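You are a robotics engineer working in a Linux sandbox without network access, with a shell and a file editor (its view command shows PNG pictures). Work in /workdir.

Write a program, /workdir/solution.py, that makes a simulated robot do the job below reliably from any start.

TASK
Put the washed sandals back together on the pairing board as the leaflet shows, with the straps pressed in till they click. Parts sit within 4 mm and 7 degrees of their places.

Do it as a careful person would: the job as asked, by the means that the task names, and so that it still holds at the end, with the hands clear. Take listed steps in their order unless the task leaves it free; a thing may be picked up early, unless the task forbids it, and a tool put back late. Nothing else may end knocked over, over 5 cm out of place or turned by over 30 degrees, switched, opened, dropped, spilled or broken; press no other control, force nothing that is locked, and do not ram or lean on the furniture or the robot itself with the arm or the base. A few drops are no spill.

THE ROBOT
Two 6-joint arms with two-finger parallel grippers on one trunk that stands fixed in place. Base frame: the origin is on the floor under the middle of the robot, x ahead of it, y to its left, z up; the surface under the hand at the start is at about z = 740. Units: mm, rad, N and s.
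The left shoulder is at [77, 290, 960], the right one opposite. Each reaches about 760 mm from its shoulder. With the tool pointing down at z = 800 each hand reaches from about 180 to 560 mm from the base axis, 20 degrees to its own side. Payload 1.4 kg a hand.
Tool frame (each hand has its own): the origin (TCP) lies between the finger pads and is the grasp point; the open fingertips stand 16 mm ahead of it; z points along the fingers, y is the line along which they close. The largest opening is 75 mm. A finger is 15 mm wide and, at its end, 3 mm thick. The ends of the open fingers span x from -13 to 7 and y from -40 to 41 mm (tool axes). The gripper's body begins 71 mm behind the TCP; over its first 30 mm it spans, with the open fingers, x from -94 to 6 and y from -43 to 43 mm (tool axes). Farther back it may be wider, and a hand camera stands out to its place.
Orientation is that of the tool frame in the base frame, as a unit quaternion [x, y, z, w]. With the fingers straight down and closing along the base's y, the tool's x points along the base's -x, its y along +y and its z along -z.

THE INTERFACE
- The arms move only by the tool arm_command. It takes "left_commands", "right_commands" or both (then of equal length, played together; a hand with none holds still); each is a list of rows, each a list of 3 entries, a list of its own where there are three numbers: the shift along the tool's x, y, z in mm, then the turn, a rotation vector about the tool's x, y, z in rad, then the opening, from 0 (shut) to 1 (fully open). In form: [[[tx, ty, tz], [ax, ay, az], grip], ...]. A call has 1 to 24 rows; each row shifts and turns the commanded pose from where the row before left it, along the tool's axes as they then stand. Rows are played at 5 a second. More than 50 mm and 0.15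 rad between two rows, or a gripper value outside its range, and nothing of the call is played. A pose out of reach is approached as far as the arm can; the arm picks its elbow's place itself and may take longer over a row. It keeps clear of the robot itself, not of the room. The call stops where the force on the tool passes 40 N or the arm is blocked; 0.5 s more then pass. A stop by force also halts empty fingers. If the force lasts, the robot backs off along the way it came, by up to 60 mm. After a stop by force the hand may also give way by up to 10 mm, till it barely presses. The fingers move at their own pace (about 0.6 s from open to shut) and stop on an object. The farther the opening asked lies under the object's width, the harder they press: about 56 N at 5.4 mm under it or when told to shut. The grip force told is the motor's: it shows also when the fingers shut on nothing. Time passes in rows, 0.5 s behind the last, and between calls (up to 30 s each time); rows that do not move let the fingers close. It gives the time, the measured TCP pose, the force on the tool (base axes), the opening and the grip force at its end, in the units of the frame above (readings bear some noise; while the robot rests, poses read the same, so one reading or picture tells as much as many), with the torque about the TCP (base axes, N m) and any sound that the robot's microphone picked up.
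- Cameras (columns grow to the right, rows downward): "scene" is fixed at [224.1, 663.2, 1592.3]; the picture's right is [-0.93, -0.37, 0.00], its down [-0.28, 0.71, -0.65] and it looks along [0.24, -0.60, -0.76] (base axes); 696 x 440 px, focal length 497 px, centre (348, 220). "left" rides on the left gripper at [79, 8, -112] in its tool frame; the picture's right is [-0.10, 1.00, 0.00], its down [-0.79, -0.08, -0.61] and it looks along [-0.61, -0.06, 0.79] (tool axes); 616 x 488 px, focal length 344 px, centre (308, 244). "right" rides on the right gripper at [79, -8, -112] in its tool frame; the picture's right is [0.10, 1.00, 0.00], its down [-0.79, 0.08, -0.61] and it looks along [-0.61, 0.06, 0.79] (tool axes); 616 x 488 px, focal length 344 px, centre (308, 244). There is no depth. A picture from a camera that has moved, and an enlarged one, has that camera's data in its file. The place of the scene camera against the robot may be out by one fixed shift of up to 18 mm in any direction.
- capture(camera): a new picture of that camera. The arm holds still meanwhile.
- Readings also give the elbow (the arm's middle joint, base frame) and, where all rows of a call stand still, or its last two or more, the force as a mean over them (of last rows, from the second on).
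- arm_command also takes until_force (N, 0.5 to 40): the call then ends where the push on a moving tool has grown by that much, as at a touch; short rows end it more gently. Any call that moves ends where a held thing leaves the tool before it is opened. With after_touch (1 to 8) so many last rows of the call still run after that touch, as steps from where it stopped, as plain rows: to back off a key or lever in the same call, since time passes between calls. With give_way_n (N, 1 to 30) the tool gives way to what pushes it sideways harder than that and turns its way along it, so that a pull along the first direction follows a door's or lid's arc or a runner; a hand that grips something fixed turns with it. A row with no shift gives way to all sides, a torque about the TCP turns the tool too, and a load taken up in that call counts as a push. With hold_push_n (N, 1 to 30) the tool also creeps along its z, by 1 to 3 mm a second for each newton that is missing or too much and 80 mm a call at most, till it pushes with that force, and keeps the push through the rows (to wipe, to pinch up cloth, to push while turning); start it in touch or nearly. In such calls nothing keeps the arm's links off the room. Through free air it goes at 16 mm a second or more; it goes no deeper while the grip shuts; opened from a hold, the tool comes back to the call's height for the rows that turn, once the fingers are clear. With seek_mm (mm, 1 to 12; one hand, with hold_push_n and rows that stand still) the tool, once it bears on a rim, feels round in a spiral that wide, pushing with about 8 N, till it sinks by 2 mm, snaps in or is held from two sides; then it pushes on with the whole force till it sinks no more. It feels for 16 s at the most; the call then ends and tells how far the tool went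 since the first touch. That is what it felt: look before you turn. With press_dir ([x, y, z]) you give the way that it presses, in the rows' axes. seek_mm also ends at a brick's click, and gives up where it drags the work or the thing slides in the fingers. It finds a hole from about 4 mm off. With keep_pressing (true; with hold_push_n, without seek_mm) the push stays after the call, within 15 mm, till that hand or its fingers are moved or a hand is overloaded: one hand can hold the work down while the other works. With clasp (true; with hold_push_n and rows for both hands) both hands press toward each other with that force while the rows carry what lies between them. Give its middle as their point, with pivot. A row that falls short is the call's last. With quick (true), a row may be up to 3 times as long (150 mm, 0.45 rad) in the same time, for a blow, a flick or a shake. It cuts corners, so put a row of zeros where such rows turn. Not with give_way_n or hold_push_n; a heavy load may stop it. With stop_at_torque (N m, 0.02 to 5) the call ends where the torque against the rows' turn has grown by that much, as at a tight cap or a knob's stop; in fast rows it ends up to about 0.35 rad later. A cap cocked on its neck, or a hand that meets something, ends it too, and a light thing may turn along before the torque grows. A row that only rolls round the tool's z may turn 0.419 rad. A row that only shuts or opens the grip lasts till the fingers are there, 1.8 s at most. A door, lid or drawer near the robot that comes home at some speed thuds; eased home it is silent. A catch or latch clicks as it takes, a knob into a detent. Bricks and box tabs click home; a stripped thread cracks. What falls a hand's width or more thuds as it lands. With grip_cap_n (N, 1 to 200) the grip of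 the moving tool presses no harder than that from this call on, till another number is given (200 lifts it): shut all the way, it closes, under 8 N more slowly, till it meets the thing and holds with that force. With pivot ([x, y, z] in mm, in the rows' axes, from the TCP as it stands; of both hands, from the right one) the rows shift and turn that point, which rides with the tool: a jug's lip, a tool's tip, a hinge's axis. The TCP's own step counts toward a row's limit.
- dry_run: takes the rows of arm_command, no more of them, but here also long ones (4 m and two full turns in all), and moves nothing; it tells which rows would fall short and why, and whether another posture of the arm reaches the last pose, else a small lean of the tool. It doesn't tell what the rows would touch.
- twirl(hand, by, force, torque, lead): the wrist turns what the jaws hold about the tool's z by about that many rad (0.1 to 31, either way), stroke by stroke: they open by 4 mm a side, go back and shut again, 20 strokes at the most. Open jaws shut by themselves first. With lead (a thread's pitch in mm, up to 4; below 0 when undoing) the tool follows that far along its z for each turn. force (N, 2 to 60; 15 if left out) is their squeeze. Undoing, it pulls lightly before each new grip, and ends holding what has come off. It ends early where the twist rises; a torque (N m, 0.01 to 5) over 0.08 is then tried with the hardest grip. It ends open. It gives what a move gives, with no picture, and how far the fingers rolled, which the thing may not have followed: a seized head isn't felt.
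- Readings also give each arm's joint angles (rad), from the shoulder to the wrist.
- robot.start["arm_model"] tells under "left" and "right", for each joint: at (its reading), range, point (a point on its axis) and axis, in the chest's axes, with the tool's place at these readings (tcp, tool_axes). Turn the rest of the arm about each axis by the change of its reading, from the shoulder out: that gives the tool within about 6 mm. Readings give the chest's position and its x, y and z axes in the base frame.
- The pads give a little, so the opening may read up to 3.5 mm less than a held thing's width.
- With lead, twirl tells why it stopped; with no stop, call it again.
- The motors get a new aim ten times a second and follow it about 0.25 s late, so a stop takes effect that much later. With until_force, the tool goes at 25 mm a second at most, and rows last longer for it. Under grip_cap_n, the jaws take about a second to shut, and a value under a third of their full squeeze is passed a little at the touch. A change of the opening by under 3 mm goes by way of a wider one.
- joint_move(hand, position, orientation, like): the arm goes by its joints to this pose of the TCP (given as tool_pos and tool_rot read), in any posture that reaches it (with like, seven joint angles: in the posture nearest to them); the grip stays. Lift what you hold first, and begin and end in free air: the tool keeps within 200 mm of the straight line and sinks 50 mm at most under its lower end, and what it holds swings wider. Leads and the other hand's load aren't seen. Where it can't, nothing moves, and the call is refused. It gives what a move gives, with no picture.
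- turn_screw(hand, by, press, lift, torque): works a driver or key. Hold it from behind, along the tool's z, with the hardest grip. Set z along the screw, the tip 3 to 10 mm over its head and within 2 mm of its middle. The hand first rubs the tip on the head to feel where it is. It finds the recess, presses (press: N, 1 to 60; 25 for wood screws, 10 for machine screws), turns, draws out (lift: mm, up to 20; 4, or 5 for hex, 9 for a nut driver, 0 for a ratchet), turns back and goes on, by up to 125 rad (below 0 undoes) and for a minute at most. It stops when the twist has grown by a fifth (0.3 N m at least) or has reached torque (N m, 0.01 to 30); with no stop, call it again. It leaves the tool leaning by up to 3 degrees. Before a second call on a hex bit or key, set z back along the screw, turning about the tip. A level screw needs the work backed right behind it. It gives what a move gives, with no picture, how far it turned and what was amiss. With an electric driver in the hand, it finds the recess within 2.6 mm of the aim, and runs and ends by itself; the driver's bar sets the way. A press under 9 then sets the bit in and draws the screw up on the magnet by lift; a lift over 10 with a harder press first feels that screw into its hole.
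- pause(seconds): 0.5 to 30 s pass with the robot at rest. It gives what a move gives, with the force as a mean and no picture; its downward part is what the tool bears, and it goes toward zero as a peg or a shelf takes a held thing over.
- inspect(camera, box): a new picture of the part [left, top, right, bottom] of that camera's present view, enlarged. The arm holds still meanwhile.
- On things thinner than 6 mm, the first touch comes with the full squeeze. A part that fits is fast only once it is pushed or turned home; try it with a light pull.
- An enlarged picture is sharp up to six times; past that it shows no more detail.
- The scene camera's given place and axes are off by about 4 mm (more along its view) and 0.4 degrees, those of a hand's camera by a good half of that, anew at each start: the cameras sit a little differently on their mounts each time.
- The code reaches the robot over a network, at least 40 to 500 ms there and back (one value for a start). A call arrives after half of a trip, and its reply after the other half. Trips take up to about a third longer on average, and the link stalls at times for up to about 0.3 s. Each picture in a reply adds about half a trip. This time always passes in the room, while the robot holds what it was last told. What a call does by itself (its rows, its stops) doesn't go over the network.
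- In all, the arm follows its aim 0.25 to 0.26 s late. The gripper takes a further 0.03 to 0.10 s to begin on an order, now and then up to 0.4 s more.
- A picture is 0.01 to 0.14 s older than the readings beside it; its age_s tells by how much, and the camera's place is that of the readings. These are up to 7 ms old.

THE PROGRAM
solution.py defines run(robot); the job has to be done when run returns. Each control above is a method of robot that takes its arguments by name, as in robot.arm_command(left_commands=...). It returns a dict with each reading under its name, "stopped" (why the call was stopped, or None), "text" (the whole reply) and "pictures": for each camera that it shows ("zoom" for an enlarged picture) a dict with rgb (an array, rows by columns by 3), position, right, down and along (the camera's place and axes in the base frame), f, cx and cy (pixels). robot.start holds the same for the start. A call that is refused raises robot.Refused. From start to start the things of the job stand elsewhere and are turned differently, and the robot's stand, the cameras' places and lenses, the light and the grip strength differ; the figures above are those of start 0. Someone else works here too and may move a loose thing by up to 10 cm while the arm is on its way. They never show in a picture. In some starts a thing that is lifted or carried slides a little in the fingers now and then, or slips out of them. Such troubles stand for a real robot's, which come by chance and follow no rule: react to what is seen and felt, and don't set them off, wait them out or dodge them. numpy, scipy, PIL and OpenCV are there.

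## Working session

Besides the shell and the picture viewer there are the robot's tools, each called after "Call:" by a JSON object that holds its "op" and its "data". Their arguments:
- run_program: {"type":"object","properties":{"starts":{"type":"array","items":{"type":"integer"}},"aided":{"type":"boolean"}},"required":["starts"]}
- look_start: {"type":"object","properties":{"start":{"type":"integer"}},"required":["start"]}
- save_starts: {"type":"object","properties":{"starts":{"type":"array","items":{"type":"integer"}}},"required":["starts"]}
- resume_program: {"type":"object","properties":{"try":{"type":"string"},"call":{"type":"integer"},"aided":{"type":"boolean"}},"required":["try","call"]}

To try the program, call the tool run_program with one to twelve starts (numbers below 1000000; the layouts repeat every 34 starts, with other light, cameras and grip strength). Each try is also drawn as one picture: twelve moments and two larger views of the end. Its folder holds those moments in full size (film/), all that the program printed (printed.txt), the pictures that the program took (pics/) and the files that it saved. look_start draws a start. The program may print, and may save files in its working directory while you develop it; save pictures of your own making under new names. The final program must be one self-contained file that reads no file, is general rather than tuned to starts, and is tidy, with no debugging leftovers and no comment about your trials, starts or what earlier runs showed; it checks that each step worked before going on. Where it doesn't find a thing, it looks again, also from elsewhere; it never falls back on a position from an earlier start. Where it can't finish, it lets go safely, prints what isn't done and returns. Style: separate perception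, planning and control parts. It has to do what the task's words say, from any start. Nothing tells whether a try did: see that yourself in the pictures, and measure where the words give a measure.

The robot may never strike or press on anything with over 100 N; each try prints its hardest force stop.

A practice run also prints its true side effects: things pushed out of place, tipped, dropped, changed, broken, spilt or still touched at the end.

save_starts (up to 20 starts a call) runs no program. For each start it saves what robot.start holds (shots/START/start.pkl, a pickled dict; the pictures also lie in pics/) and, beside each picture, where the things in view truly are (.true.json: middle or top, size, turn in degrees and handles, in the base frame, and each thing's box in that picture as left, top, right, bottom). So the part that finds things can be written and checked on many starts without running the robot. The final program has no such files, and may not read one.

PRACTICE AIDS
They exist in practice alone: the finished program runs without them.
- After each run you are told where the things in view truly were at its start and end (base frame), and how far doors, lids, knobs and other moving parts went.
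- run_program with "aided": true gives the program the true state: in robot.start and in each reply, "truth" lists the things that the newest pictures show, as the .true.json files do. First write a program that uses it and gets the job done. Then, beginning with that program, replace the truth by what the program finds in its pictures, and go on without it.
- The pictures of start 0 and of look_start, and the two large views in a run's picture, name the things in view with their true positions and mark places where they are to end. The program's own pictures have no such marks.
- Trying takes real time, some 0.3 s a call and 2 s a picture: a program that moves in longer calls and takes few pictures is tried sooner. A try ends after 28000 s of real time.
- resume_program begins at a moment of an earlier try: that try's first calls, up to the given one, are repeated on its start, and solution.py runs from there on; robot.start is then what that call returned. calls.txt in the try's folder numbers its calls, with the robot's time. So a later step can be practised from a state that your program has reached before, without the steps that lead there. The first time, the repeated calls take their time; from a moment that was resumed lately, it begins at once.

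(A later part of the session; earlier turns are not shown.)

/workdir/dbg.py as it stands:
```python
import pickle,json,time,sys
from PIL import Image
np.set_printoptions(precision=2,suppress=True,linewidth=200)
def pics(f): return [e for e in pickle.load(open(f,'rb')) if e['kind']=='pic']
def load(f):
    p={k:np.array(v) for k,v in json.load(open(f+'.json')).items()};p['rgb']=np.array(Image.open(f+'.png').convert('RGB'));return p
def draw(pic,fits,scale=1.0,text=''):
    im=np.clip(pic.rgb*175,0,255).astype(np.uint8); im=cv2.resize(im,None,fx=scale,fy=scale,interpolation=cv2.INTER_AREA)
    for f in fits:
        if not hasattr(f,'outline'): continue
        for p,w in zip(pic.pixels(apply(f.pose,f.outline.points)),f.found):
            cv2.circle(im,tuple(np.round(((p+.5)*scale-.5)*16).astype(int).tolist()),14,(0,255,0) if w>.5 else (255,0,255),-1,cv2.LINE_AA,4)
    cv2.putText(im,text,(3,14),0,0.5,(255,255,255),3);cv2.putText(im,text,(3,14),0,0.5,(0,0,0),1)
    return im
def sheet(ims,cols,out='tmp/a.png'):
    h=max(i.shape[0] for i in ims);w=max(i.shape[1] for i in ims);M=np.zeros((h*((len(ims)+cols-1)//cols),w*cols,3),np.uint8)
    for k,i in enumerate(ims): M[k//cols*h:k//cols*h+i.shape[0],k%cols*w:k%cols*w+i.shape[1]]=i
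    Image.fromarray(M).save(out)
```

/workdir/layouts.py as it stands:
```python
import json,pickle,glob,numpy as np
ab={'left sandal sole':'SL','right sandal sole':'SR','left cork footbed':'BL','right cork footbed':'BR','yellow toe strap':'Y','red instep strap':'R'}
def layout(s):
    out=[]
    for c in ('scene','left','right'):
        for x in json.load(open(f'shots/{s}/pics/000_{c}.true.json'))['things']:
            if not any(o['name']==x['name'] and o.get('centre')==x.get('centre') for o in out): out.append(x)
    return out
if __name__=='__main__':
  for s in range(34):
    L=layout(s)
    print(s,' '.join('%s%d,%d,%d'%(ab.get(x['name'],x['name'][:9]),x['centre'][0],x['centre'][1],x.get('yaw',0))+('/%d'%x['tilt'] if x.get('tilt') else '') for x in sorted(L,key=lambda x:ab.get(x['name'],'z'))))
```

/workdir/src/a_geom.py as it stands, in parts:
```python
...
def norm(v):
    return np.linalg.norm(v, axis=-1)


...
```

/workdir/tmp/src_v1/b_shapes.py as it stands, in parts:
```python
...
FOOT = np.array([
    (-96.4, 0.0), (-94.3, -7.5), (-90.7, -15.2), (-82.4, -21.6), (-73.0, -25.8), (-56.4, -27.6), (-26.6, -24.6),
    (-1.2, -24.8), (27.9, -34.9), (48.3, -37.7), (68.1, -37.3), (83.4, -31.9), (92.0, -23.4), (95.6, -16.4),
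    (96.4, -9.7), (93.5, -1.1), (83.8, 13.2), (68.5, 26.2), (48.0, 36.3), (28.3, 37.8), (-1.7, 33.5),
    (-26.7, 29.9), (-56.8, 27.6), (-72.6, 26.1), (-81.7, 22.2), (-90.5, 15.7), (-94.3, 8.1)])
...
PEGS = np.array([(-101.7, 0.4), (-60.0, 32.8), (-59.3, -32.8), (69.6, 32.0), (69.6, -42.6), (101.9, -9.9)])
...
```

```bash
cd /workdir && cat src/f_plan.py src/x_debug.py; cat L mk.sh ed.py
```

```text
# ======================================================================================
# Planning: how each sort of part may be gripped.
# ======================================================================================

FULL_OPENING, EMPTY_GRIP = 75.0, 1.0
FINGERTIP = np.array([(6.4, 0.0, 15.0), (-6.5, 0.0, 15.0)])
HALF_TURN = pose(turn=(0, 0, np.pi))
YAWS = np.arange(24) * np.pi / 12
# Where along a sole or a footbed it may be gripped, each place with its cost.
SOLE_STATIONS = [(-48, 0.0)]
BED_STATIONS = [(-18, 0.0), (-36, 0.3), (-55, 0.8), (38, 2.5)]
ON_ITS_SIDE = pose((0, 0, BAND_WIDTH / 2), (0, -np.pi / 2, 0))
ALMOST_UPRIGHT = pose(turn=(0, -0.1, 0))


def grasp_from_above(x, y, top, depth, yaw, lean):
    """The tool's pose with the fingertips about x, y and reaching so deep below a top."""
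    T = hand_down((0, 0, 0), yaw, lean)
    return shifted(T, (*((x, y) - apply(T, (3 * lean, 0, 11))[:2]), top - depth - apply(T, FINGERTIP)[:, 2].min()))


def flat_grasps(outline, top, depth, mirrored, stations):
    """Grasps across a sole or a footbed, as (tool pose, width, cost)."""
    inner, outer = outline[:15], outline[:13:-1]
    for x, cost in stations:
        right, left = (np.interp([x - 5, x + 5], *flank.T) for flank in (inner, outer))
        middle = (left + right) / (-2 if mirrored else 2)
        for turn in (0, np.pi):
            for lean in np.radians(np.arange(0, 46, 5)):
                yaw = np.arctan2(middle[1] - middle[0], 10) + turn
                yield grasp_from_above(x, middle.mean(), top, depth, yaw, lean), np.mean(left - right), cost + 2 * lean ** 2


def strap_grasps(colour):
    """Grasps of a standing strap, across its width at the pad."""
    for yaw in (np.pi / 2, -np.pi / 2):
        for cant in np.radians([0, 5, -5, 10, -10, 15, -15, 22, -22]):
            for lean in np.radians(np.arange(-14, 64, 7)):
                T = pose(turn=(0, 0, yaw)) @ pose(turn=(cant, 0, 0)) @ hand_down((0, 0, 0), 0, lean)
                T = shifted(T, (0, 0, STRAP_TOP[colour] - 4) - apply(T, (-2, 0, 2)))
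                yield T, BAND_WIDTH + 4 * abs(cant), 1.2 * lean ** 2 + 3 * abs(cant) + 14 * cant ** 2


def side_grasps(colour):
    """Grasps of a strap that lies on its side: at the pad to move it, slanting at a leg to stand it up."""
    to_strap = inv(ON_ITS_SIDE)
    for yaw in (np.pi / 2, -np.pi / 2):
        for lean in np.radians([0, 12, 24, 36]):
            yield to_strap @ grasp_from_above(4 - STRAP_TOP[colour], 0, BAND_WIDTH, 15, yaw, lean), 9.0, lean
    for side in (1, -1):
        for lean in np.radians([46, 50]):
            slope = side * (0.11 if colour == YELLOW else 0.04)
            yield to_strap @ grasp_from_above(-13, side * (STRAP_SPAN[colour] - 1), BAND_WIDTH, 15, slope, lean), 4.5, 0.0


def turned(rest, yaws):
    return [pose(turn=yaw * UP) @ rest for yaw in yaws]


class Kind:
    """One sort of thing: its shape, the hue and area it is found by, how it may lie and be gripped.

    `twins` are the turns that leave it the same.
    """

    def __init__(self, shape, hue, area, rests, grasps=(), lying_grasps=(), twins=()):
        self.shape, self.hue, self.area, self.rests, self.twins = shape, hue, area, rests, [np.eye(4), *twins]
        self.grasps, self.lying_grasps = list(grasps), list(lying_grasps)
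        self.middle, self.height = (shape.corners.min(0) + shape.corners.max(0)) / 2, np.ptp(shape.corners[:, 2])
        self.flat, self.feet = self.height < 30, shape.corners[shape.corners[:, 2] < 0.1]
        self.underside = np.vstack([self.feet * share for share in (1, 0.7, 0.3)]) if self.flat else shape.corners


BOARD = Kind(board_shape(), CORK, 45000, turned(pose(BOARD_SIZE[2] * UP), (-0.12, 0, 0.12)))
SOLES = {side: Kind(sole_shape(side == "right"), BLUE, 11500, turned(np.eye(4), YAWS),
                    flat_grasps(FOOT, SOLE_HEIGHT, 9.0, side == "right", SOLE_STATIONS)) for side in HANDS}
BEDS = {side: Kind(footbed_shape(side == "right"), CORK, 8500, turned(np.eye(4), YAWS),
                   flat_grasps(inset(FOOT, BED_INSET), BED_HEIGHT, 8.5, side == "right", BED_STATIONS)) for side in HANDS}
STRAPS = {colour: Kind(strap_shape(colour), colour, 1500, turned(np.eye(4), YAWS[:12]) + turned(ON_ITS_SIDE, YAWS),
                       strap_grasps(colour), side_grasps(colour), [HALF_TURN]) for colour in (YELLOW, RED)}


# ======================================================================================
# Planning: room for the hand, which grasp by which arm, and the way there.
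# ======================================================================================

# Counted from the middle of the board: the table's front edge, the foot of the leaflets,
# the free lanes beside the middle leaflet, and where the neighbours' things begin.
TABLE_EDGE, LEAFLET_FOOT, LANE, NEIGHBOURS = -220.0, 141.0, (212.0, 428.0), 545.0
LEAFLET_SLOPE, LEAFLET_HEIGHT = 2.0, 290.0
# Till the board is seen, the hands keep clear of leaflets as near as those behind a board here.
NEAREST_BOARD = np.array([420.0, 0.0, TABLE_Z])
FREE_VIEW = np.array([-0.31, 0.0, 0.95])
CELL, GRID_CORNER, GRID_SIZE = 3.0, np.array([-100.0, -960.0]), (380, 640)


def hand_points(opening):
    """Points strewn over the fingers' ends, and over the rest of the hand with its camera."""
    def section(z):
        x0, x1, y0, y1 = (np.interp(z, FINGER[:, 0], FINGER[:, k]) for k in (1, 2, 3, 4))
        return [(x, side * (opening / 2 + y1), z) for side in (1, -1) for x in np.linspace(x0, x1, 2 + int((x1 - x0) / 30))]

    half = max(52.0, opening / 2 + 24)
    plate = [(x, y, z) for x in np.linspace(-94, 8, 4) for y in np.linspace(-half, half, 4) for z in (-55, -85)]
    camera = [(87 + x, y, -122 + z) for x, z in ((17, 0), (12, 12), (0, 17), (-17, 0), (-45, 6)) for y in (-20, 20)]
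    motor = [(-44 + x, y, -190) for x, y in ((32, 0), (0, 32), (-32, 0), (0, -32))]
    return np.array(section(15) + section(4) + section(-8)), np.array(section(-22) + section(-38) + plate + camera + motor)


def spread_over(poses, points):
    return np.einsum("...ij,kj->...ki", poses[..., :3, :3], points, optimize=True) + poses[..., None, :3, 3]


class Ground:
    """How high things stand at each spot of the table, widened by three margins."""

    def __init__(self, world, without=()):
        self.board = NEAREST_BOARD if world.things[0].pose is None else world.things[0].pose[:3, 3]
        x, y = (GRID_CORNER - self.board[:2])[:, None, None] + CELL * np.indices(GRID_SIZE)
        height = np.clip((x - LEAFLET_FOOT + 8) * LEAFLET_SLOPE, 0, LEAFLET_HEIGHT)
        height *= (np.abs(y) < LANE[0]) | (np.abs(y) > LANE[1])
        height = (TABLE_Z + height).astype(np.float32)
        faces = [face for thing in world.known() if thing not in without for face in
                 apply(world.pose_of(thing), thing.kind.shape.faces[thing.kind.shape.paints != PLAIN])]
        for face in sorted(faces, key=lambda face: face[:, 2].max()):
            corners = np.round((face[:, 1::-1] - GRID_CORNER[::-1]) / CELL).astype(np.int32)
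            cv2.fillConvexPoly(height, corners, float(face[:, 2].max()))
        self.heights = [cv2.dilate(height, cv2.getStructuringElement(cv2.MORPH_ELLIPSE, (n, n))) for n in (3, 7, 13)]

    def gaps(self, points, margin):
        cells = np.round((points[..., :2] - GRID_CORNER) / CELL).astype(int).clip(0, np.array(GRID_SIZE) - 1)
        return points[..., 2] - self.heights[margin][cells[..., 0], cells[..., 1]]

    def crowding(self, poses, opening):
        """For each tool pose, a cost for coming near to things; it is infinite for touching them."""
        tips, body = (spread_over(poses, points) for points in hand_points(opening))
        touching = (self.gaps(tips, 0).min(-1) < 1) | (self.gaps(body, 1).min(-1) < 6) | (body[..., 0].min(-1) < 110)
        cost = 1.5 * (self.gaps(tips, 1).min(-1) < 1) + 2 * ramp(self.gaps(body, 2).min(-1), 25, 5)
        return np.where(touching, np.inf, cost)

    def free_places(self, kind, rest, chance, most=700):
        """Poses on the bare table where a part could be put down."""
        spots = np.mgrid[TABLE_EDGE + 40:150:22, -NEIGHBOURS:NEIGHBOURS:22, 0:1].reshape(3, -1).T + (*self.board[:2], TABLE_Z)
        rest = shifted(rest, -apply(rest, kind.middle) * (1, 1, 0))
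        poses = np.tile(turned(rest, YAWS), (len(spots), 1, 1))
        poses = shifted(poses, np.repeat(spots, 24, 0))
        points = spread_over(poses, np.unique(np.round(kind.shape.corners / 12) * 12, axis=0))
        bare = points[..., 2] - self.gaps(points, 2) < TABLE_Z + 1
        x, y = np.moveaxis(points[..., :2] - self.board[:2], -1, 0)
        poses = poses[np.all(bare & (x > TABLE_EDGE + 15) & (np.abs(y) < NEIGHBOURS - 40), 1)]
        return chance.permutation(poses)[:most]


def strain(joints, margin=1.0):
    """A cost for postures near the limits of the arm; it is infinite within this share of the safe margin."""
    room, elbow = joint_room(joints), joints[..., 2]
    return np.where((room < 0.07 * margin) | (elbow < 0.36 + 0.16 * margin), np.inf,
                    2 * ramp(room, 0.3, 0.07) ** 2 + 3 * ramp(elbow, 1.1, 0.52) ** 2)


class Transfer:
    """One carry: this hand takes a part with this grasp and brings it to this pose."""

    def __init__(self, cost, hand, grasp, goal, final):
        self.cost, self.hand, self.goal, self.final = cost, hand, goal, final
        self.grasp, self.width = grasp[:2]
        self.opening = wide_enough(self.grasp, self.width)


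def wide_enough(grasp, width):
    return min(FULL_OPENING, width + 22 + 30 * min(abs(grasp[2, 1]), 0.4))


class Planner:
    """Plans for one part, among the other things as they stand now."""

    def __init__(self, world, thing, chance):
        self.world, self.thing, self.chance = world, thing, chance
        self.ground = Ground(world, [] if thing is None else [thing] + world.riders(thing))

    def tool_costs(self, hand, poses, opening):
        """For each tool pose, the cost of getting there from straight above."""
        cost = sum(strain(self.world.joints_for(hand, shifted(poses, rise * UP))) for rise in (0, 28)) / 2
        reached = np.isfinite(cost)
        if reached.any():
            cost[reached] += self.ground.crowding(poses[reached], opening)
        return cost

    def grasp_costs(self, hand, poses, grasps):
        """A table of costs, with a row for each pose of the part and a column for each grasp."""
        columns = [self.tool_costs(hand, poses @ G, wide_enough(G, width)) + cost / 2 for G, width, cost in grasps]
        return np.reshape(columns, (len(grasps), len(poses))).T

    def transfer(self, goals=None, whim=0.0):
        """The first carry on the cheapest way to one of the goals, straight or by way of the table.

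        A strap on its side is first stood up. Without goals the part is only put out of the way.
        """
        kind, here = self.thing.kind, self.world.pose_of(self.thing)
        lying = tilt_of(here) > 0.8
        grasps, rest = (kind.lying_grasps, ON_ITS_SIDE) if lying else (kind.grasps, np.eye(4))
        final = goals is not None and not lying
        if final:
            goal_costs = np.zeros(len(goals))
        else:
            aside = goals is None
            goals = self.ground.free_places(kind, ALMOST_UPRIGHT if lying else rest, self.chance)
            goal_costs = self.remoteness(goals) + aside * 6 * ramp(norm(goals[:, :2, 3] - here[:2, 3]), 150, 50)
        takes, puts, plans = {}, {}, []
        for hand in HANDS:
            takes[hand] = self.grasp_costs(hand, here[None], grasps)[0] + whim * self.chance.random(len(grasps))
            table = self.grasp_costs(hand, goals, grasps) + goal_costs[:, None]
            puts[hand] = table.min(0, initial=np.inf)
            for k in np.flatnonzero(np.isfinite(takes[hand] + puts[hand])):
                plans.append(Transfer(takes[hand][k] + puts[hand][k], hand, grasps[k], goals[table[:, k].argmin()], final))
        if min([plan.cost for plan in plans], default=np.inf) > 4:
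            plans += self.stopovers(grasps, rest, takes, puts)
        return min(plans, key=lambda plan: plan.cost, default=None)

    def remoteness(self, places):
        return norm(places[:, :2, 3] - self.ground.board[:2] + (80, 0)) / 250

    def nearest_free_place(self, hand):
        """Where a part that is held anyhow can best be put down."""
        kind, here = self.thing.kind, self.world.pose_of(self.thing)
        rests = [np.eye(4)] + [ON_ITS_SIDE @ twin for twin in kind.twins if not kind.flat]
        places = np.vstack([self.ground.free_places(kind, rest, self.chance) for rest in rests])
        costs = self.tool_costs(hand, places @ inv(self.thing.pose), self.world.opening[hand] + 18)
        costs += norm(places[:, :2, 3] - here[:2, 3]) / 100 + 8 * (places[:, 2, 2] < 0.5)
        return places[costs.argmin()] if np.isfinite(costs).any() else None

    def stopovers(self, grasps, rest, takes, puts):
        places = self.ground.free_places(self.thing.kind, rest, self.chance)

        def table(hand, costs):
            best = [k for k in np.argsort(costs)[:30] if np.isfinite(costs[k])]
            return best, self.grasp_costs(hand, places, [grasps[k] for k in best]) + costs[best]

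        onward = np.hstack([table(hand, puts[hand])[1] for hand in HANDS]).min(1, initial=30.0)
        onward += 4 + self.remoteness(places)
        for hand in HANDS:
            best, costs = table(hand, takes[hand])
            costs += onward[:, None]
            if np.isfinite(costs).any():
                place, k = np.unravel_index(costs.argmin(), costs.shape)
                yield Transfer(costs[place, k], hand, grasps[best[k]], places[place], False)

    def raised(self, hand, T, rise, back=0.0):
        """Joints for a tool pose lifted and drawn back, leaning outward as far as the arm needs it."""
        out = unit((T[:3, 3] - ARM_BASE[hand]) * (1, 1, 0))
        leans = np.arange(0, 0.8, 0.04)
        poses = np.array([pose(turn=lean * np.cross(out, UP)) @ T for lean in leans])
        poses[:, :3, 3] = T[:3, 3] + rise * UP - back * out
        joints = self.world.joints_for(hand, poses)
        best = np.argmin(np.minimum(strain(joints), 50 - 100 * joint_room(joints)) + 14 * leans)
        return joints[best].clip(JOINT_LOW + (0.05, 0.05, 0.25, 0.05, 0.05, 0.05), JOINT_HIGH - 0.05)

    def viewpoint(self, hand, point, distance, yaw=None):
        """Joints that show this point in the free part of the hand's picture, from about so far and from this side."""
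        heading = np.arctan2(*(point - ARM_BASE[hand])[1::-1])
        choices = [(turn, lean, share) for turn in np.arange(-1.6, 1.7, 0.2) for lean in np.arange(-0.2, 0.9, 0.1)
                   for share in (1.0, 0.85, 0.7)]
        poses = np.array([hand_down(point, (heading if yaw is None else yaw) + turn, lean)
                          @ pose(-camera_mount(hand)[:3, 3] - share * distance * FREE_VIEW) for turn, lean, share in choices])
        joints, (turn, lean, share) = self.world.joints_for(hand, poses), np.transpose(choices)
        cost = np.minimum(strain(joints) + self.ground.crowding(shifted(poses, -25 * UP), FULL_OPENING), 1000)
        return joints[np.argmin(cost + 2 * np.abs(turn) + 4 * lean ** 2 - 5 * share)].clip(JOINT_LOW, JOINT_HIGH)

    def route(self, hand, goal):
        """Corners of a low way to these joints that is clear of things and keeps a load over the table."""
        world = self.world
        points, start = np.vstack(hand_points(FULL_OPENING)), world.joints[hand]
        loaded = self.thing is not None and self.thing.carrier == hand
        if loaded:
            points = np.vstack([points, apply(self.thing.pose, np.vstack([self.thing.kind.shape.corners, self.thing.kind.middle]))])

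        def trouble(corners):
            poses = np.array([world.tool_at(hand, q) for a, b in zip(corners, corners[1:])
                              for q in np.linspace(a, b, 2 + int(np.abs(b - a).max() / 0.035))])
            swept = spread_over(poses, points)
            cost = np.maximum(18 - self.ground.gaps(swept, 2).min(1), 0) + 20 * np.maximum(3 - self.ground.gaps(swept, 0).min(1), 0)
            cost += np.maximum(100 - swept[..., 0].min(1), 0)
            if loaded:
                cost += 0.1 * np.maximum(self.ground.board[0] + TABLE_EDGE + 30 - swept[:, -1, 0], 0)
            steps = np.diff(poses[:, :3, 3], axis=0)
            low = ramp(swept[1:, :, 2].min(1) - TABLE_Z, STRAP_TOP[RED] + 8, 0)
            return cost.sum() + 0.03 * norm(steps).sum() + 0.15 * low @ norm(steps[:, :2])

        here, there = world.pose_of(hand), world.tool_at(hand, goal)
        ways = [[goal]]
        for rise in (0, 25, 50, 85, 130):
            first, last = self.raised(hand, here, rise), self.raised(hand, there, rise)
            halfway = world.tool_at(hand, (first + last) / 2)
            ways += [[first, goal], [last, goal], [first, last, goal]]
            ways += [[first, self.raised(hand, halfway, 10, back), last, goal] for back in (-50, 60)]
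            ways += [[first, self.raised(hand, here, rise, back), self.raised(hand, there, rise, back / 3), last, goal]
                     for back in (70, 160)]
            ways += [[first, self.raised(hand, there, rise, back), last, goal] for back in (70, 160)]
        return min(ways, key=lambda way: trouble([start] + way) + 0.3 * len(way))




import time as _time, pickle as _pickle, traceback as _tb
from PIL import Image as _Image
np.set_printoptions(precision=1,suppress=True,linewidth=200)
_S=dict(n=0,clock=0,pic=None,fits=[],job=None,t0=_time.time(),calls=0,shots=[])
_F=open('log.txt','w')
def log(*a): print('%4d'%_S['clock'],*a,file=_F,flush=True)
def deg(v): return (offset_of(v) if np.ndim(v)==2 else v)*[1,1,1,57.3,57.3,57.3]
def _flush():
    pic=_S['pic']
    if pic is None: return
    im=np.ascontiguousarray(np.clip(pic.rgb*175,0,255).astype(np.uint8));text='%d'%_S['n']
    for n,f in _S['fits']:
        text+=' %s %.2f'%(n,f.share)
        o=getattr(f,'_outline',None)
        if o is None: continue
        for p in pic.pixels(apply(f.pose,o.points)): cv2.circle(im,tuple(np.round(p*16).astype(int).tolist()),12,(0,255,0) if f.share>.6 else (255,0,255),-1,cv2.LINE_AA,4)
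    cv2.putText(im,text,(3,14),0,0.5,(255,255,255),3);cv2.putText(im,text,(3,14),0,0.5,(0,0,0),1)
    _S['shots'].append(cv2.imencode('.jpg',im[...,::-1],[cv2.IMWRITE_JPEG_QUALITY,80])[1]);_S['pic']=None;_S['fits']=[]
def short(t): return ['board','SL','SR','BL','BR','Y1','Y2','R1','R2'][(t.block.start-24)//6]
def wrapm(cls,name):
    def deco(fn):
        old=getattr(cls,name)
        setattr(cls,name,lambda s,*a,**k:fn(old,s,*a,**k))
    return deco
@wrapm(Outline,'__init__')
def _(old,s,*a,**k): old(s,*a,**k);_S['outline']=s
@wrapm(Fit,'__init__')
def _(old,s,*a,**k): old(s,*a,**k);s._outline=_S['outline']
@wrapm(Arm,'take')
def _(old,s,r):
    _S['clock']=r['clock'];old(s,r)
    x=[l for l in r['text'].split('\n') if l and not l.startswith(('left_','right_','chest','clock','left joints','right joints','stops so far'))]
    if (x or r['stopped']) and r['clock']>0: log('TOLD',s.hand,r['stopped'],x)
class _Spy:
    def __init__(s,r): s.r=r;s.last={}
    def __getattr__(s,n):
        f=getattr(s.r,n)
        if n not in ('capture','inspect'): return f
        def g(**k):
            r=f(**k)
            if 'heard' in r['text']: log('TOLD in picture',r['text'])
            _S.setdefault('truth',{})[_S['n']+1]=r.get('truth')
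            return r
        return g
@wrapm(Bench,'picture')
def _(old,s,hand,*a,**k):
    _flush();p=old(s,hand,*a,**k);_S['pic']=p;_S['n']+=1;w=s.world
    _S.setdefault('states',[]).append(dict(hand=hand,grey=p.grey,f=p.f,c=p.centre,errors=w.errors.copy(),cov=w.covariance.astype(np.float32),mount=dict(w.mount),joints=dict(w.joints),opening=dict(w.opening),things=[(t.pose,t.carrier if t.carrier is None or t.carrier in HANDS else w.things.index(t.carrier)) for t in w.things]))
    return p
@wrapm(World,'fit')
def _(old,s,hand,pic,t,*a,**k): f=old(s,hand,pic,t,*a,**k);_S['last']=f;return f
@wrapm(World,'observe')
def _(old,s,hand,pic,t,*a,**k):
    ok=old(s,hand,pic,t,*a,**k);f=_S['last'];_S['fits'].append((short(t),f))
    log('      p%d'%_S['n'],hand[0],short(t),'%.2f/%d'%(f.share,f.count),deg(inv(f.guess)@f.pose),'' if ok else 'UNSEEN');return ok
@wrapm(Search,'identify')
def _(old,s,things,*a):
    ok=old(s,things,*a)
    for t in things:
        if t.pose is not None: _S['fits'].append((short(t),_S['last']));log('   p%d found'%_S['n'],short(t),apply(t.pose,t.kind.middle),'yaw %.0f tilt %.0f share %.2f'%(np.degrees(yaw_of(t.pose)),np.degrees(tilt_of(t.pose)),_S['last'].share))
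    return ok
@wrapm(Search,'find_load')
def _(old,s,t,*a):
    was=t.pose;_S['learnt']=None;ok=old(s,t,*a);f=_S['learnt'] or _S['last'];_S['fits'].append((short(t),f));d=deg(inv(was)@t.pose)
    log('      p%d'%_S['n'] if ok and abs(d).max()<3 else '  SLID p%d'%_S['n'],'load',short(t),'%.2f/%d'%(f.share,f.count),d,'' if ok else 'UNSEEN');return ok
@wrapm(World,'learn')
def _(old,s,f): _S['learnt']=f;old(s,f)
@wrapm(World,'forget')
def _(old,s,t): log('    forget',short(t),_tb.extract_stack()[-3].name);old(s,t)
@wrapm(Bench,'pick')
def _(old,s,t,p):
    M=t.pose@p.grasp
    log('PICK',short(t),p.hand,'cost %.1f final %d'%(p.cost,p.final),'at %.0f'%p.grasp[0,3],'lean %.0f cant %.0f'%(np.degrees(np.arctan2(-M[2,0],-M[2,2])),np.degrees(np.arcsin(M[2,1]))),'from %.0f,%.0f,%.0f'%(*t.pose[:2,3],np.degrees(yaw_of(t.pose))),'to %.0f,%.0f,%.0f'%(*p.goal[:2,3],np.degrees(yaw_of(p.goal))))
    n=_S['n'];old(s,t,p);log('  in hand',min([deg(w@p.grasp@t.pose) for w in t.kind.twins],key=lambda e:norm(e[3:])),'width',s.arms[p.hand].opening,'reaches',_S['n']-n-2)
@wrapm(Job,'look_closely')
def _(old,s,h,t,seat,*a):
    z=old(s,h,t,seat,*a);who=_tb.extract_stack()[-3].name;_S['seq']=_S.get('seq','')+('s' if who=='line_up' else 'D')
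    log('    p%d'%_S['n'],who,deg(s.misfit(t,s.home(seat))),'top %.1f'%z);return z
@wrapm(Arm,'push_down')
def _(old,s,f): _S['seq']+='P';old(s,f)
@wrapm(Job,'sits')
def _(old,s,t,seat):
    r=old(s,t,seat)
    if _tb.extract_stack()[-3].name=='doubtful': log('    sits' if r else '  SITS NOT',short(t),deg(s.misfit(t,s.home(seat))))
    return r
@wrapm(Job,'put_in')
def _(old,s,h,t,seat):
    _S['seq']=''
    try: old(s,h,t,seat)
    finally: log('PUT_IN',short(t),seat.part is not None,_S['seq'],deg(s.misfit(t,s.home(seat))) if t.pose is not None and seat.base.pose is not None else '');log('    drag',s.arms[h].drag*1e3,'sag',s.arms[h].sag*1e3)
@wrapm(Job,'check_seats')
def _(old,s): n=_S['n'];old(s);log('CHECK views',_S['n']-n,'empty',[q.name for q in s.seats if q.part is None][:2])
@wrapm(Mishap,'__init__')
def _(old,s,*a): old(s,*a);log('MISHAP p%d'%_S['n'],*a)
_run=run
def run(robot):
    try: _run(_Spy(robot))
    finally:
        _flush();_pickle.dump((_S['shots'],_S.get('states'),_S.get('truth')),open('dbg.pkl','wb'));log('END pics',_S['n'],'real %.0f cpu %.0f'%(_time.time()-_S['t0'],_time.process_time()))
#!/bin/sh
# usage: ./L 019 [level]  level 0: headlines, 1: + in hand, 2: + details
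for d in runs/$1*; do echo "== $d"; case ${2:-0} in 0) grep -E '^ *[0-9]+ ([A-Z]|  [A-Z])' $d/log.txt | grep -v "heard: snap'\]$";; 1) grep -E '^ *[0-9]+ {1,3}[A-Za-z]' $d/log.txt;; 2) grep -v '      p' $d/log.txt;; esac | cut -c1-170; done
#!/bin/sh
cd /workdir; cat src/[a-h]_*.py > solution.py
[ -n "$1" ] && cat src/x_debug.py >> solution.py
[ -n "$2" ] && cat $2 >> solution.py
python3 -m py_compile solution.py
def sub(f,*pairs):
    import glob
    f=glob.glob('/workdir/src/'+f+'*.py')[0];s=open(f).read()
    for a,b in zip(pairs[::2],pairs[1::2]):
        if isinstance(a,tuple):
            i=s.index(a[0]);j=s.index(a[1],i+1) if a[1] else len(s);s=s[:i]+b+s[j:]
        else:
            assert a in s,(f,a);s=s.replace(a,b)
    open(f,'w').write(s)
```

```bash
cd /workdir && cat base.py v.py findtest.py plantest.py | head -90; python3 - <<'E'
from base import *
import itertools
# how far can a sole lie off between its pegs?
F=np.vstack([np.linspace(a,b,12) for a,b in zip(FOOT,np.roll(FOOT,-1,0))])
best=[]
for x,y,a in itertools.product(np.arange(-5,5,.2),np.arange(-5,5,.2),np.radians(np.arange(-3,3.1,.25))):
    P=F@np.array([[np.cos(a),np.sin(a)],[-np.sin(a),np.cos(a)]])+(x,y)
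    if norm(P[:,None]-PEGS).min()>3.1: best.append((np.hypot(x,y),x,y,np.degrees(a),np.hypot(x,y+41*a)))
b=np.array(best);print(b[b[:,0].argmax()],b[b[:,4].argmax()],b.min(0),b.max(0))
E
```

```text
import glob
for f in sorted(glob.glob('src/[a-g]_*.py'))+['dbg.py']: exec(compile(open(f).read(),f,'exec'))
def mkworld(): return World([('board',BOARD),('SL',SOLES['left']),('SR',SOLES['right']),('BL',BEDS['left']),('BR',BEDS['right']),('Y',STRAPS[YELLOW]),('Y',STRAPS[YELLOW]),('R',STRAPS[RED]),('R',STRAPS[RED])])
import os
def replay(run):
    St=pickle.load(open(run+'/dbg.pkl','rb'))[1];F=sorted(f[:-4] for f in glob.glob(run+'/pics/*.png') if not os.path.basename(f).startswith('000'))
    def get(n):
        s=St[n-1];w=mkworld();w.errors=s['errors'].copy();w.covariance=s['cov'].astype(float);w.mount,w.joints,w.opening=s['mount'],dict(s['joints']),s['opening']
        for t,(p,c) in zip(w.things,s['things']): t.pose=p;t.carrier=w.things[c] if isinstance(c,int) else c
        return w,s['hand'],Picture(load(F[n-1]),s['grey'])
    if len(F)!=len(St): print('pics',len(F),'states',len(St))
    return get
IDX=dict(zip('board SL SR BL BR Y1 Y2 R1 R2'.split(),range(9)))
import sys,pickle,cv2,numpy as np
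exec(open('dbg.py').read())
S=pickle.load(open(sys.argv[1]+'/dbg.pkl','rb'))[0];n=[int(a) for a in sys.argv[2:]];k=1 if len(n)<=4 else .8 if len(n)<=6 else .62
sheet([cv2.resize(cv2.imdecode(S[i-1],1)[...,::-1],None,fx=k,fy=k,interpolation=cv2.INTER_AREA) for i in n],min(len(n),2 if len(n)<=4 else 3 if len(n)<=6 else 4))
exec(open('base.py').read())
from layouts import layout,ab
ims=[]
for s in eval(sys.argv[1]):
    d=pickle.load(open(f'shots/{s}/start.pkl','rb'));w=mkworld();t0=time.time()
    for h in HANDS: w.note_reading(h,joints_from_reading(h,d[h+'_joint angles']),75)
    P={h:Picture(d['pictures'][h]) for h in HANDS}
    for h in HANDS: w.find_mount(h,P[h])
    for h in HANDS: Search(w,h,P[h]).find_missing()
    line=''
    for t in w.known():
        T=w.pose_of(t);c=apply(T,t.kind.middle)
        if t.name=='board': line+='board %d %d %.1f '%(*c[:2],np.degrees(yaw_of(T)));continue
        x=min([x for x in layout(s) if ab.get(x['name'])==t.name],key=lambda x:norm(c-x['centre']))
        e=np.degrees(wrap((yaw_of(T)-np.radians(x['yaw']))*len(t.kind.twins))/len(t.kind.twins));dd=norm(c-x['centre'])
        line+=('%s '%t.name if dd<7 and abs(e)<4 else '%s(%d,%d)!! '%(t.name,dd,e))
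    print(s,line,'%.1fs'%(time.time()-t0))
    for h in HANDS:
        im=np.clip(P[h].rgb*175,0,255).astype(np.uint8);wh=sketch(P[h],w.bodies(h))[1].astype(np.uint8)
        im[cv2.morphologyEx(wh,cv2.MORPH_GRADIENT,np.ones((2,2),np.uint8))>0]=(0,255,0);ims.append(cv2.resize(im[:400],None,fx=.65,fy=.65,interpolation=cv2.INTER_AREA))
sheet(ims[:16],4)
for f in ('src/a_geom.py','src/b_shapes.py','src/c_edges.py','src/e_world.py','src/f_plan.py','dbg.py'): exec(open(f).read())
w=World([('board',BOARD),('SL',SOLES['left']),('SR',SOLES['right']),('BL',BEDS['left']),('BR',BEDS['right']),('Y',STRAPS[YELLOW]),('Y',STRAPS[YELLOW]),('R',STRAPS[RED]),('R',STRAPS[RED])])
T=w.things;rng=np.random.default_rng(0)
for bx in (460,510,560):
  for by in (0,50,100,-131):
    for t in T:t.pose=None
    w.put(T[0],flat_pose(bx,by,751.8,0),FREE);line='%d %d: '%(bx,by)
    for k in range(1,9):
        t=T[k];s=1 if k%2 else -1
        g=flat_pose(bx+[0,0,40.9,-18][(k-1)//2],by+58.2*s,751.8+[0,9.9,5.7,5.7][(k-1)//2],0)
        p=Planner(w,t,rng);G=t.kind.grasps
        c=np.array([p.grasp_costs(h,shifted(g,5*UP)[None],G)[0]+np.array([x[2] for x in G])/2 for h in HANDS])
        if k in (3,4): line+='(x%.1f)'%c[k%2].min()
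        h,i=np.unravel_index(c.argmin(),c.shape);M=G[i][0]
        line+='%s %s %.1f l%d c%d | '%(t.name,HANDS[h][0],c.min(),np.degrees(np.arctan2(-M[2,0],-M[2,2])).round(),np.degrees(np.arcsin(M[2,1])).round())
        w.put(t,g,FREE)
    print(line)
[ 6.93  4.8  -5.   -3.    8.61] [ 6.93  4.8  -5.   -3.    8.61] [ 0.  -3.2 -5.  -3.   0. ] [6.93 4.8  3.4  3.   8.61]
```

```bash
cd /workdir && python3 - <<'E'
from base import *
import itertools
best=[]
for x,y,a in itertools.product(np.arange(-5,5,.2),np.arange(-5,5,.2),np.radians(np.arange(-4,4.1,.25))):
    P=(FOOT@np.array([[np.cos(a),np.sin(a)],[-np.sin(a),np.cos(a)]])+(x,y)).astype(np.float32)
    if max(cv2.pointPolygonTest(P,tuple(p),True) for p in PEGS)<-3.1: best.append((np.hypot(x,y),x,y,np.degrees(a),np.hypot(x,y+41*a)))
b=np.array(best);print(b[b[:,0].argmax()],b[b[:,4].argmax()],b.min(0),b.max(0))
E
cat layouts.py | head -30; ls runs | tail -5; ls runs/019_start13; cat runs/019_start13/printed.txt | tail -20
```

```text
[ 3.88 -2.2   3.2   1.25  4.65] [ 3.77 -3.2   2.    3.75  5.67] [ 0.   -3.2  -2.6  -2.75  0.  ] [3.88 3.4  3.2  4.   5.67]
import json,pickle,glob,numpy as np
ab={'left sandal sole':'SL','right sandal sole':'SR','left cork footbed':'BL','right cork footbed':'BR','yellow toe strap':'Y','red instep strap':'R'}
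def layout(s):
    out=[]
    for c in ('scene','left','right'):
        for x in json.load(open(f'shots/{s}/pics/000_{c}.true.json'))['things']:
            if not any(o['name']==x['name'] and o.get('centre')==x.get('centre') for o in out): out.append(x)
    return out
if __name__=='__main__':
  for s in range(34):
    L=layout(s)
    print(s,' '.join('%s%d,%d,%d'%(ab.get(x['name'],x['name'][:9]),x['centre'][0],x['centre'][1],x.get('yaw',0))+('/%d'%x['tilt'] if x.get('tilt') else '') for x in sorted(L,key=lambda x:ab.get(x['name'],'z'))))
016_start13
017_start13
018_start13
019_start13
019_start7
calls.txt
dbg.pkl
film
film.png
log.txt
pics
printed.txt
solution.py
left sole: the left arm did not get there: stopped in row 6 (left hand): the force on the tool passed its limit at 41 N (the readings are from after the stop); the commanded pose is now the measured one
right footbed: it does not go in
Both sandals are together.
```

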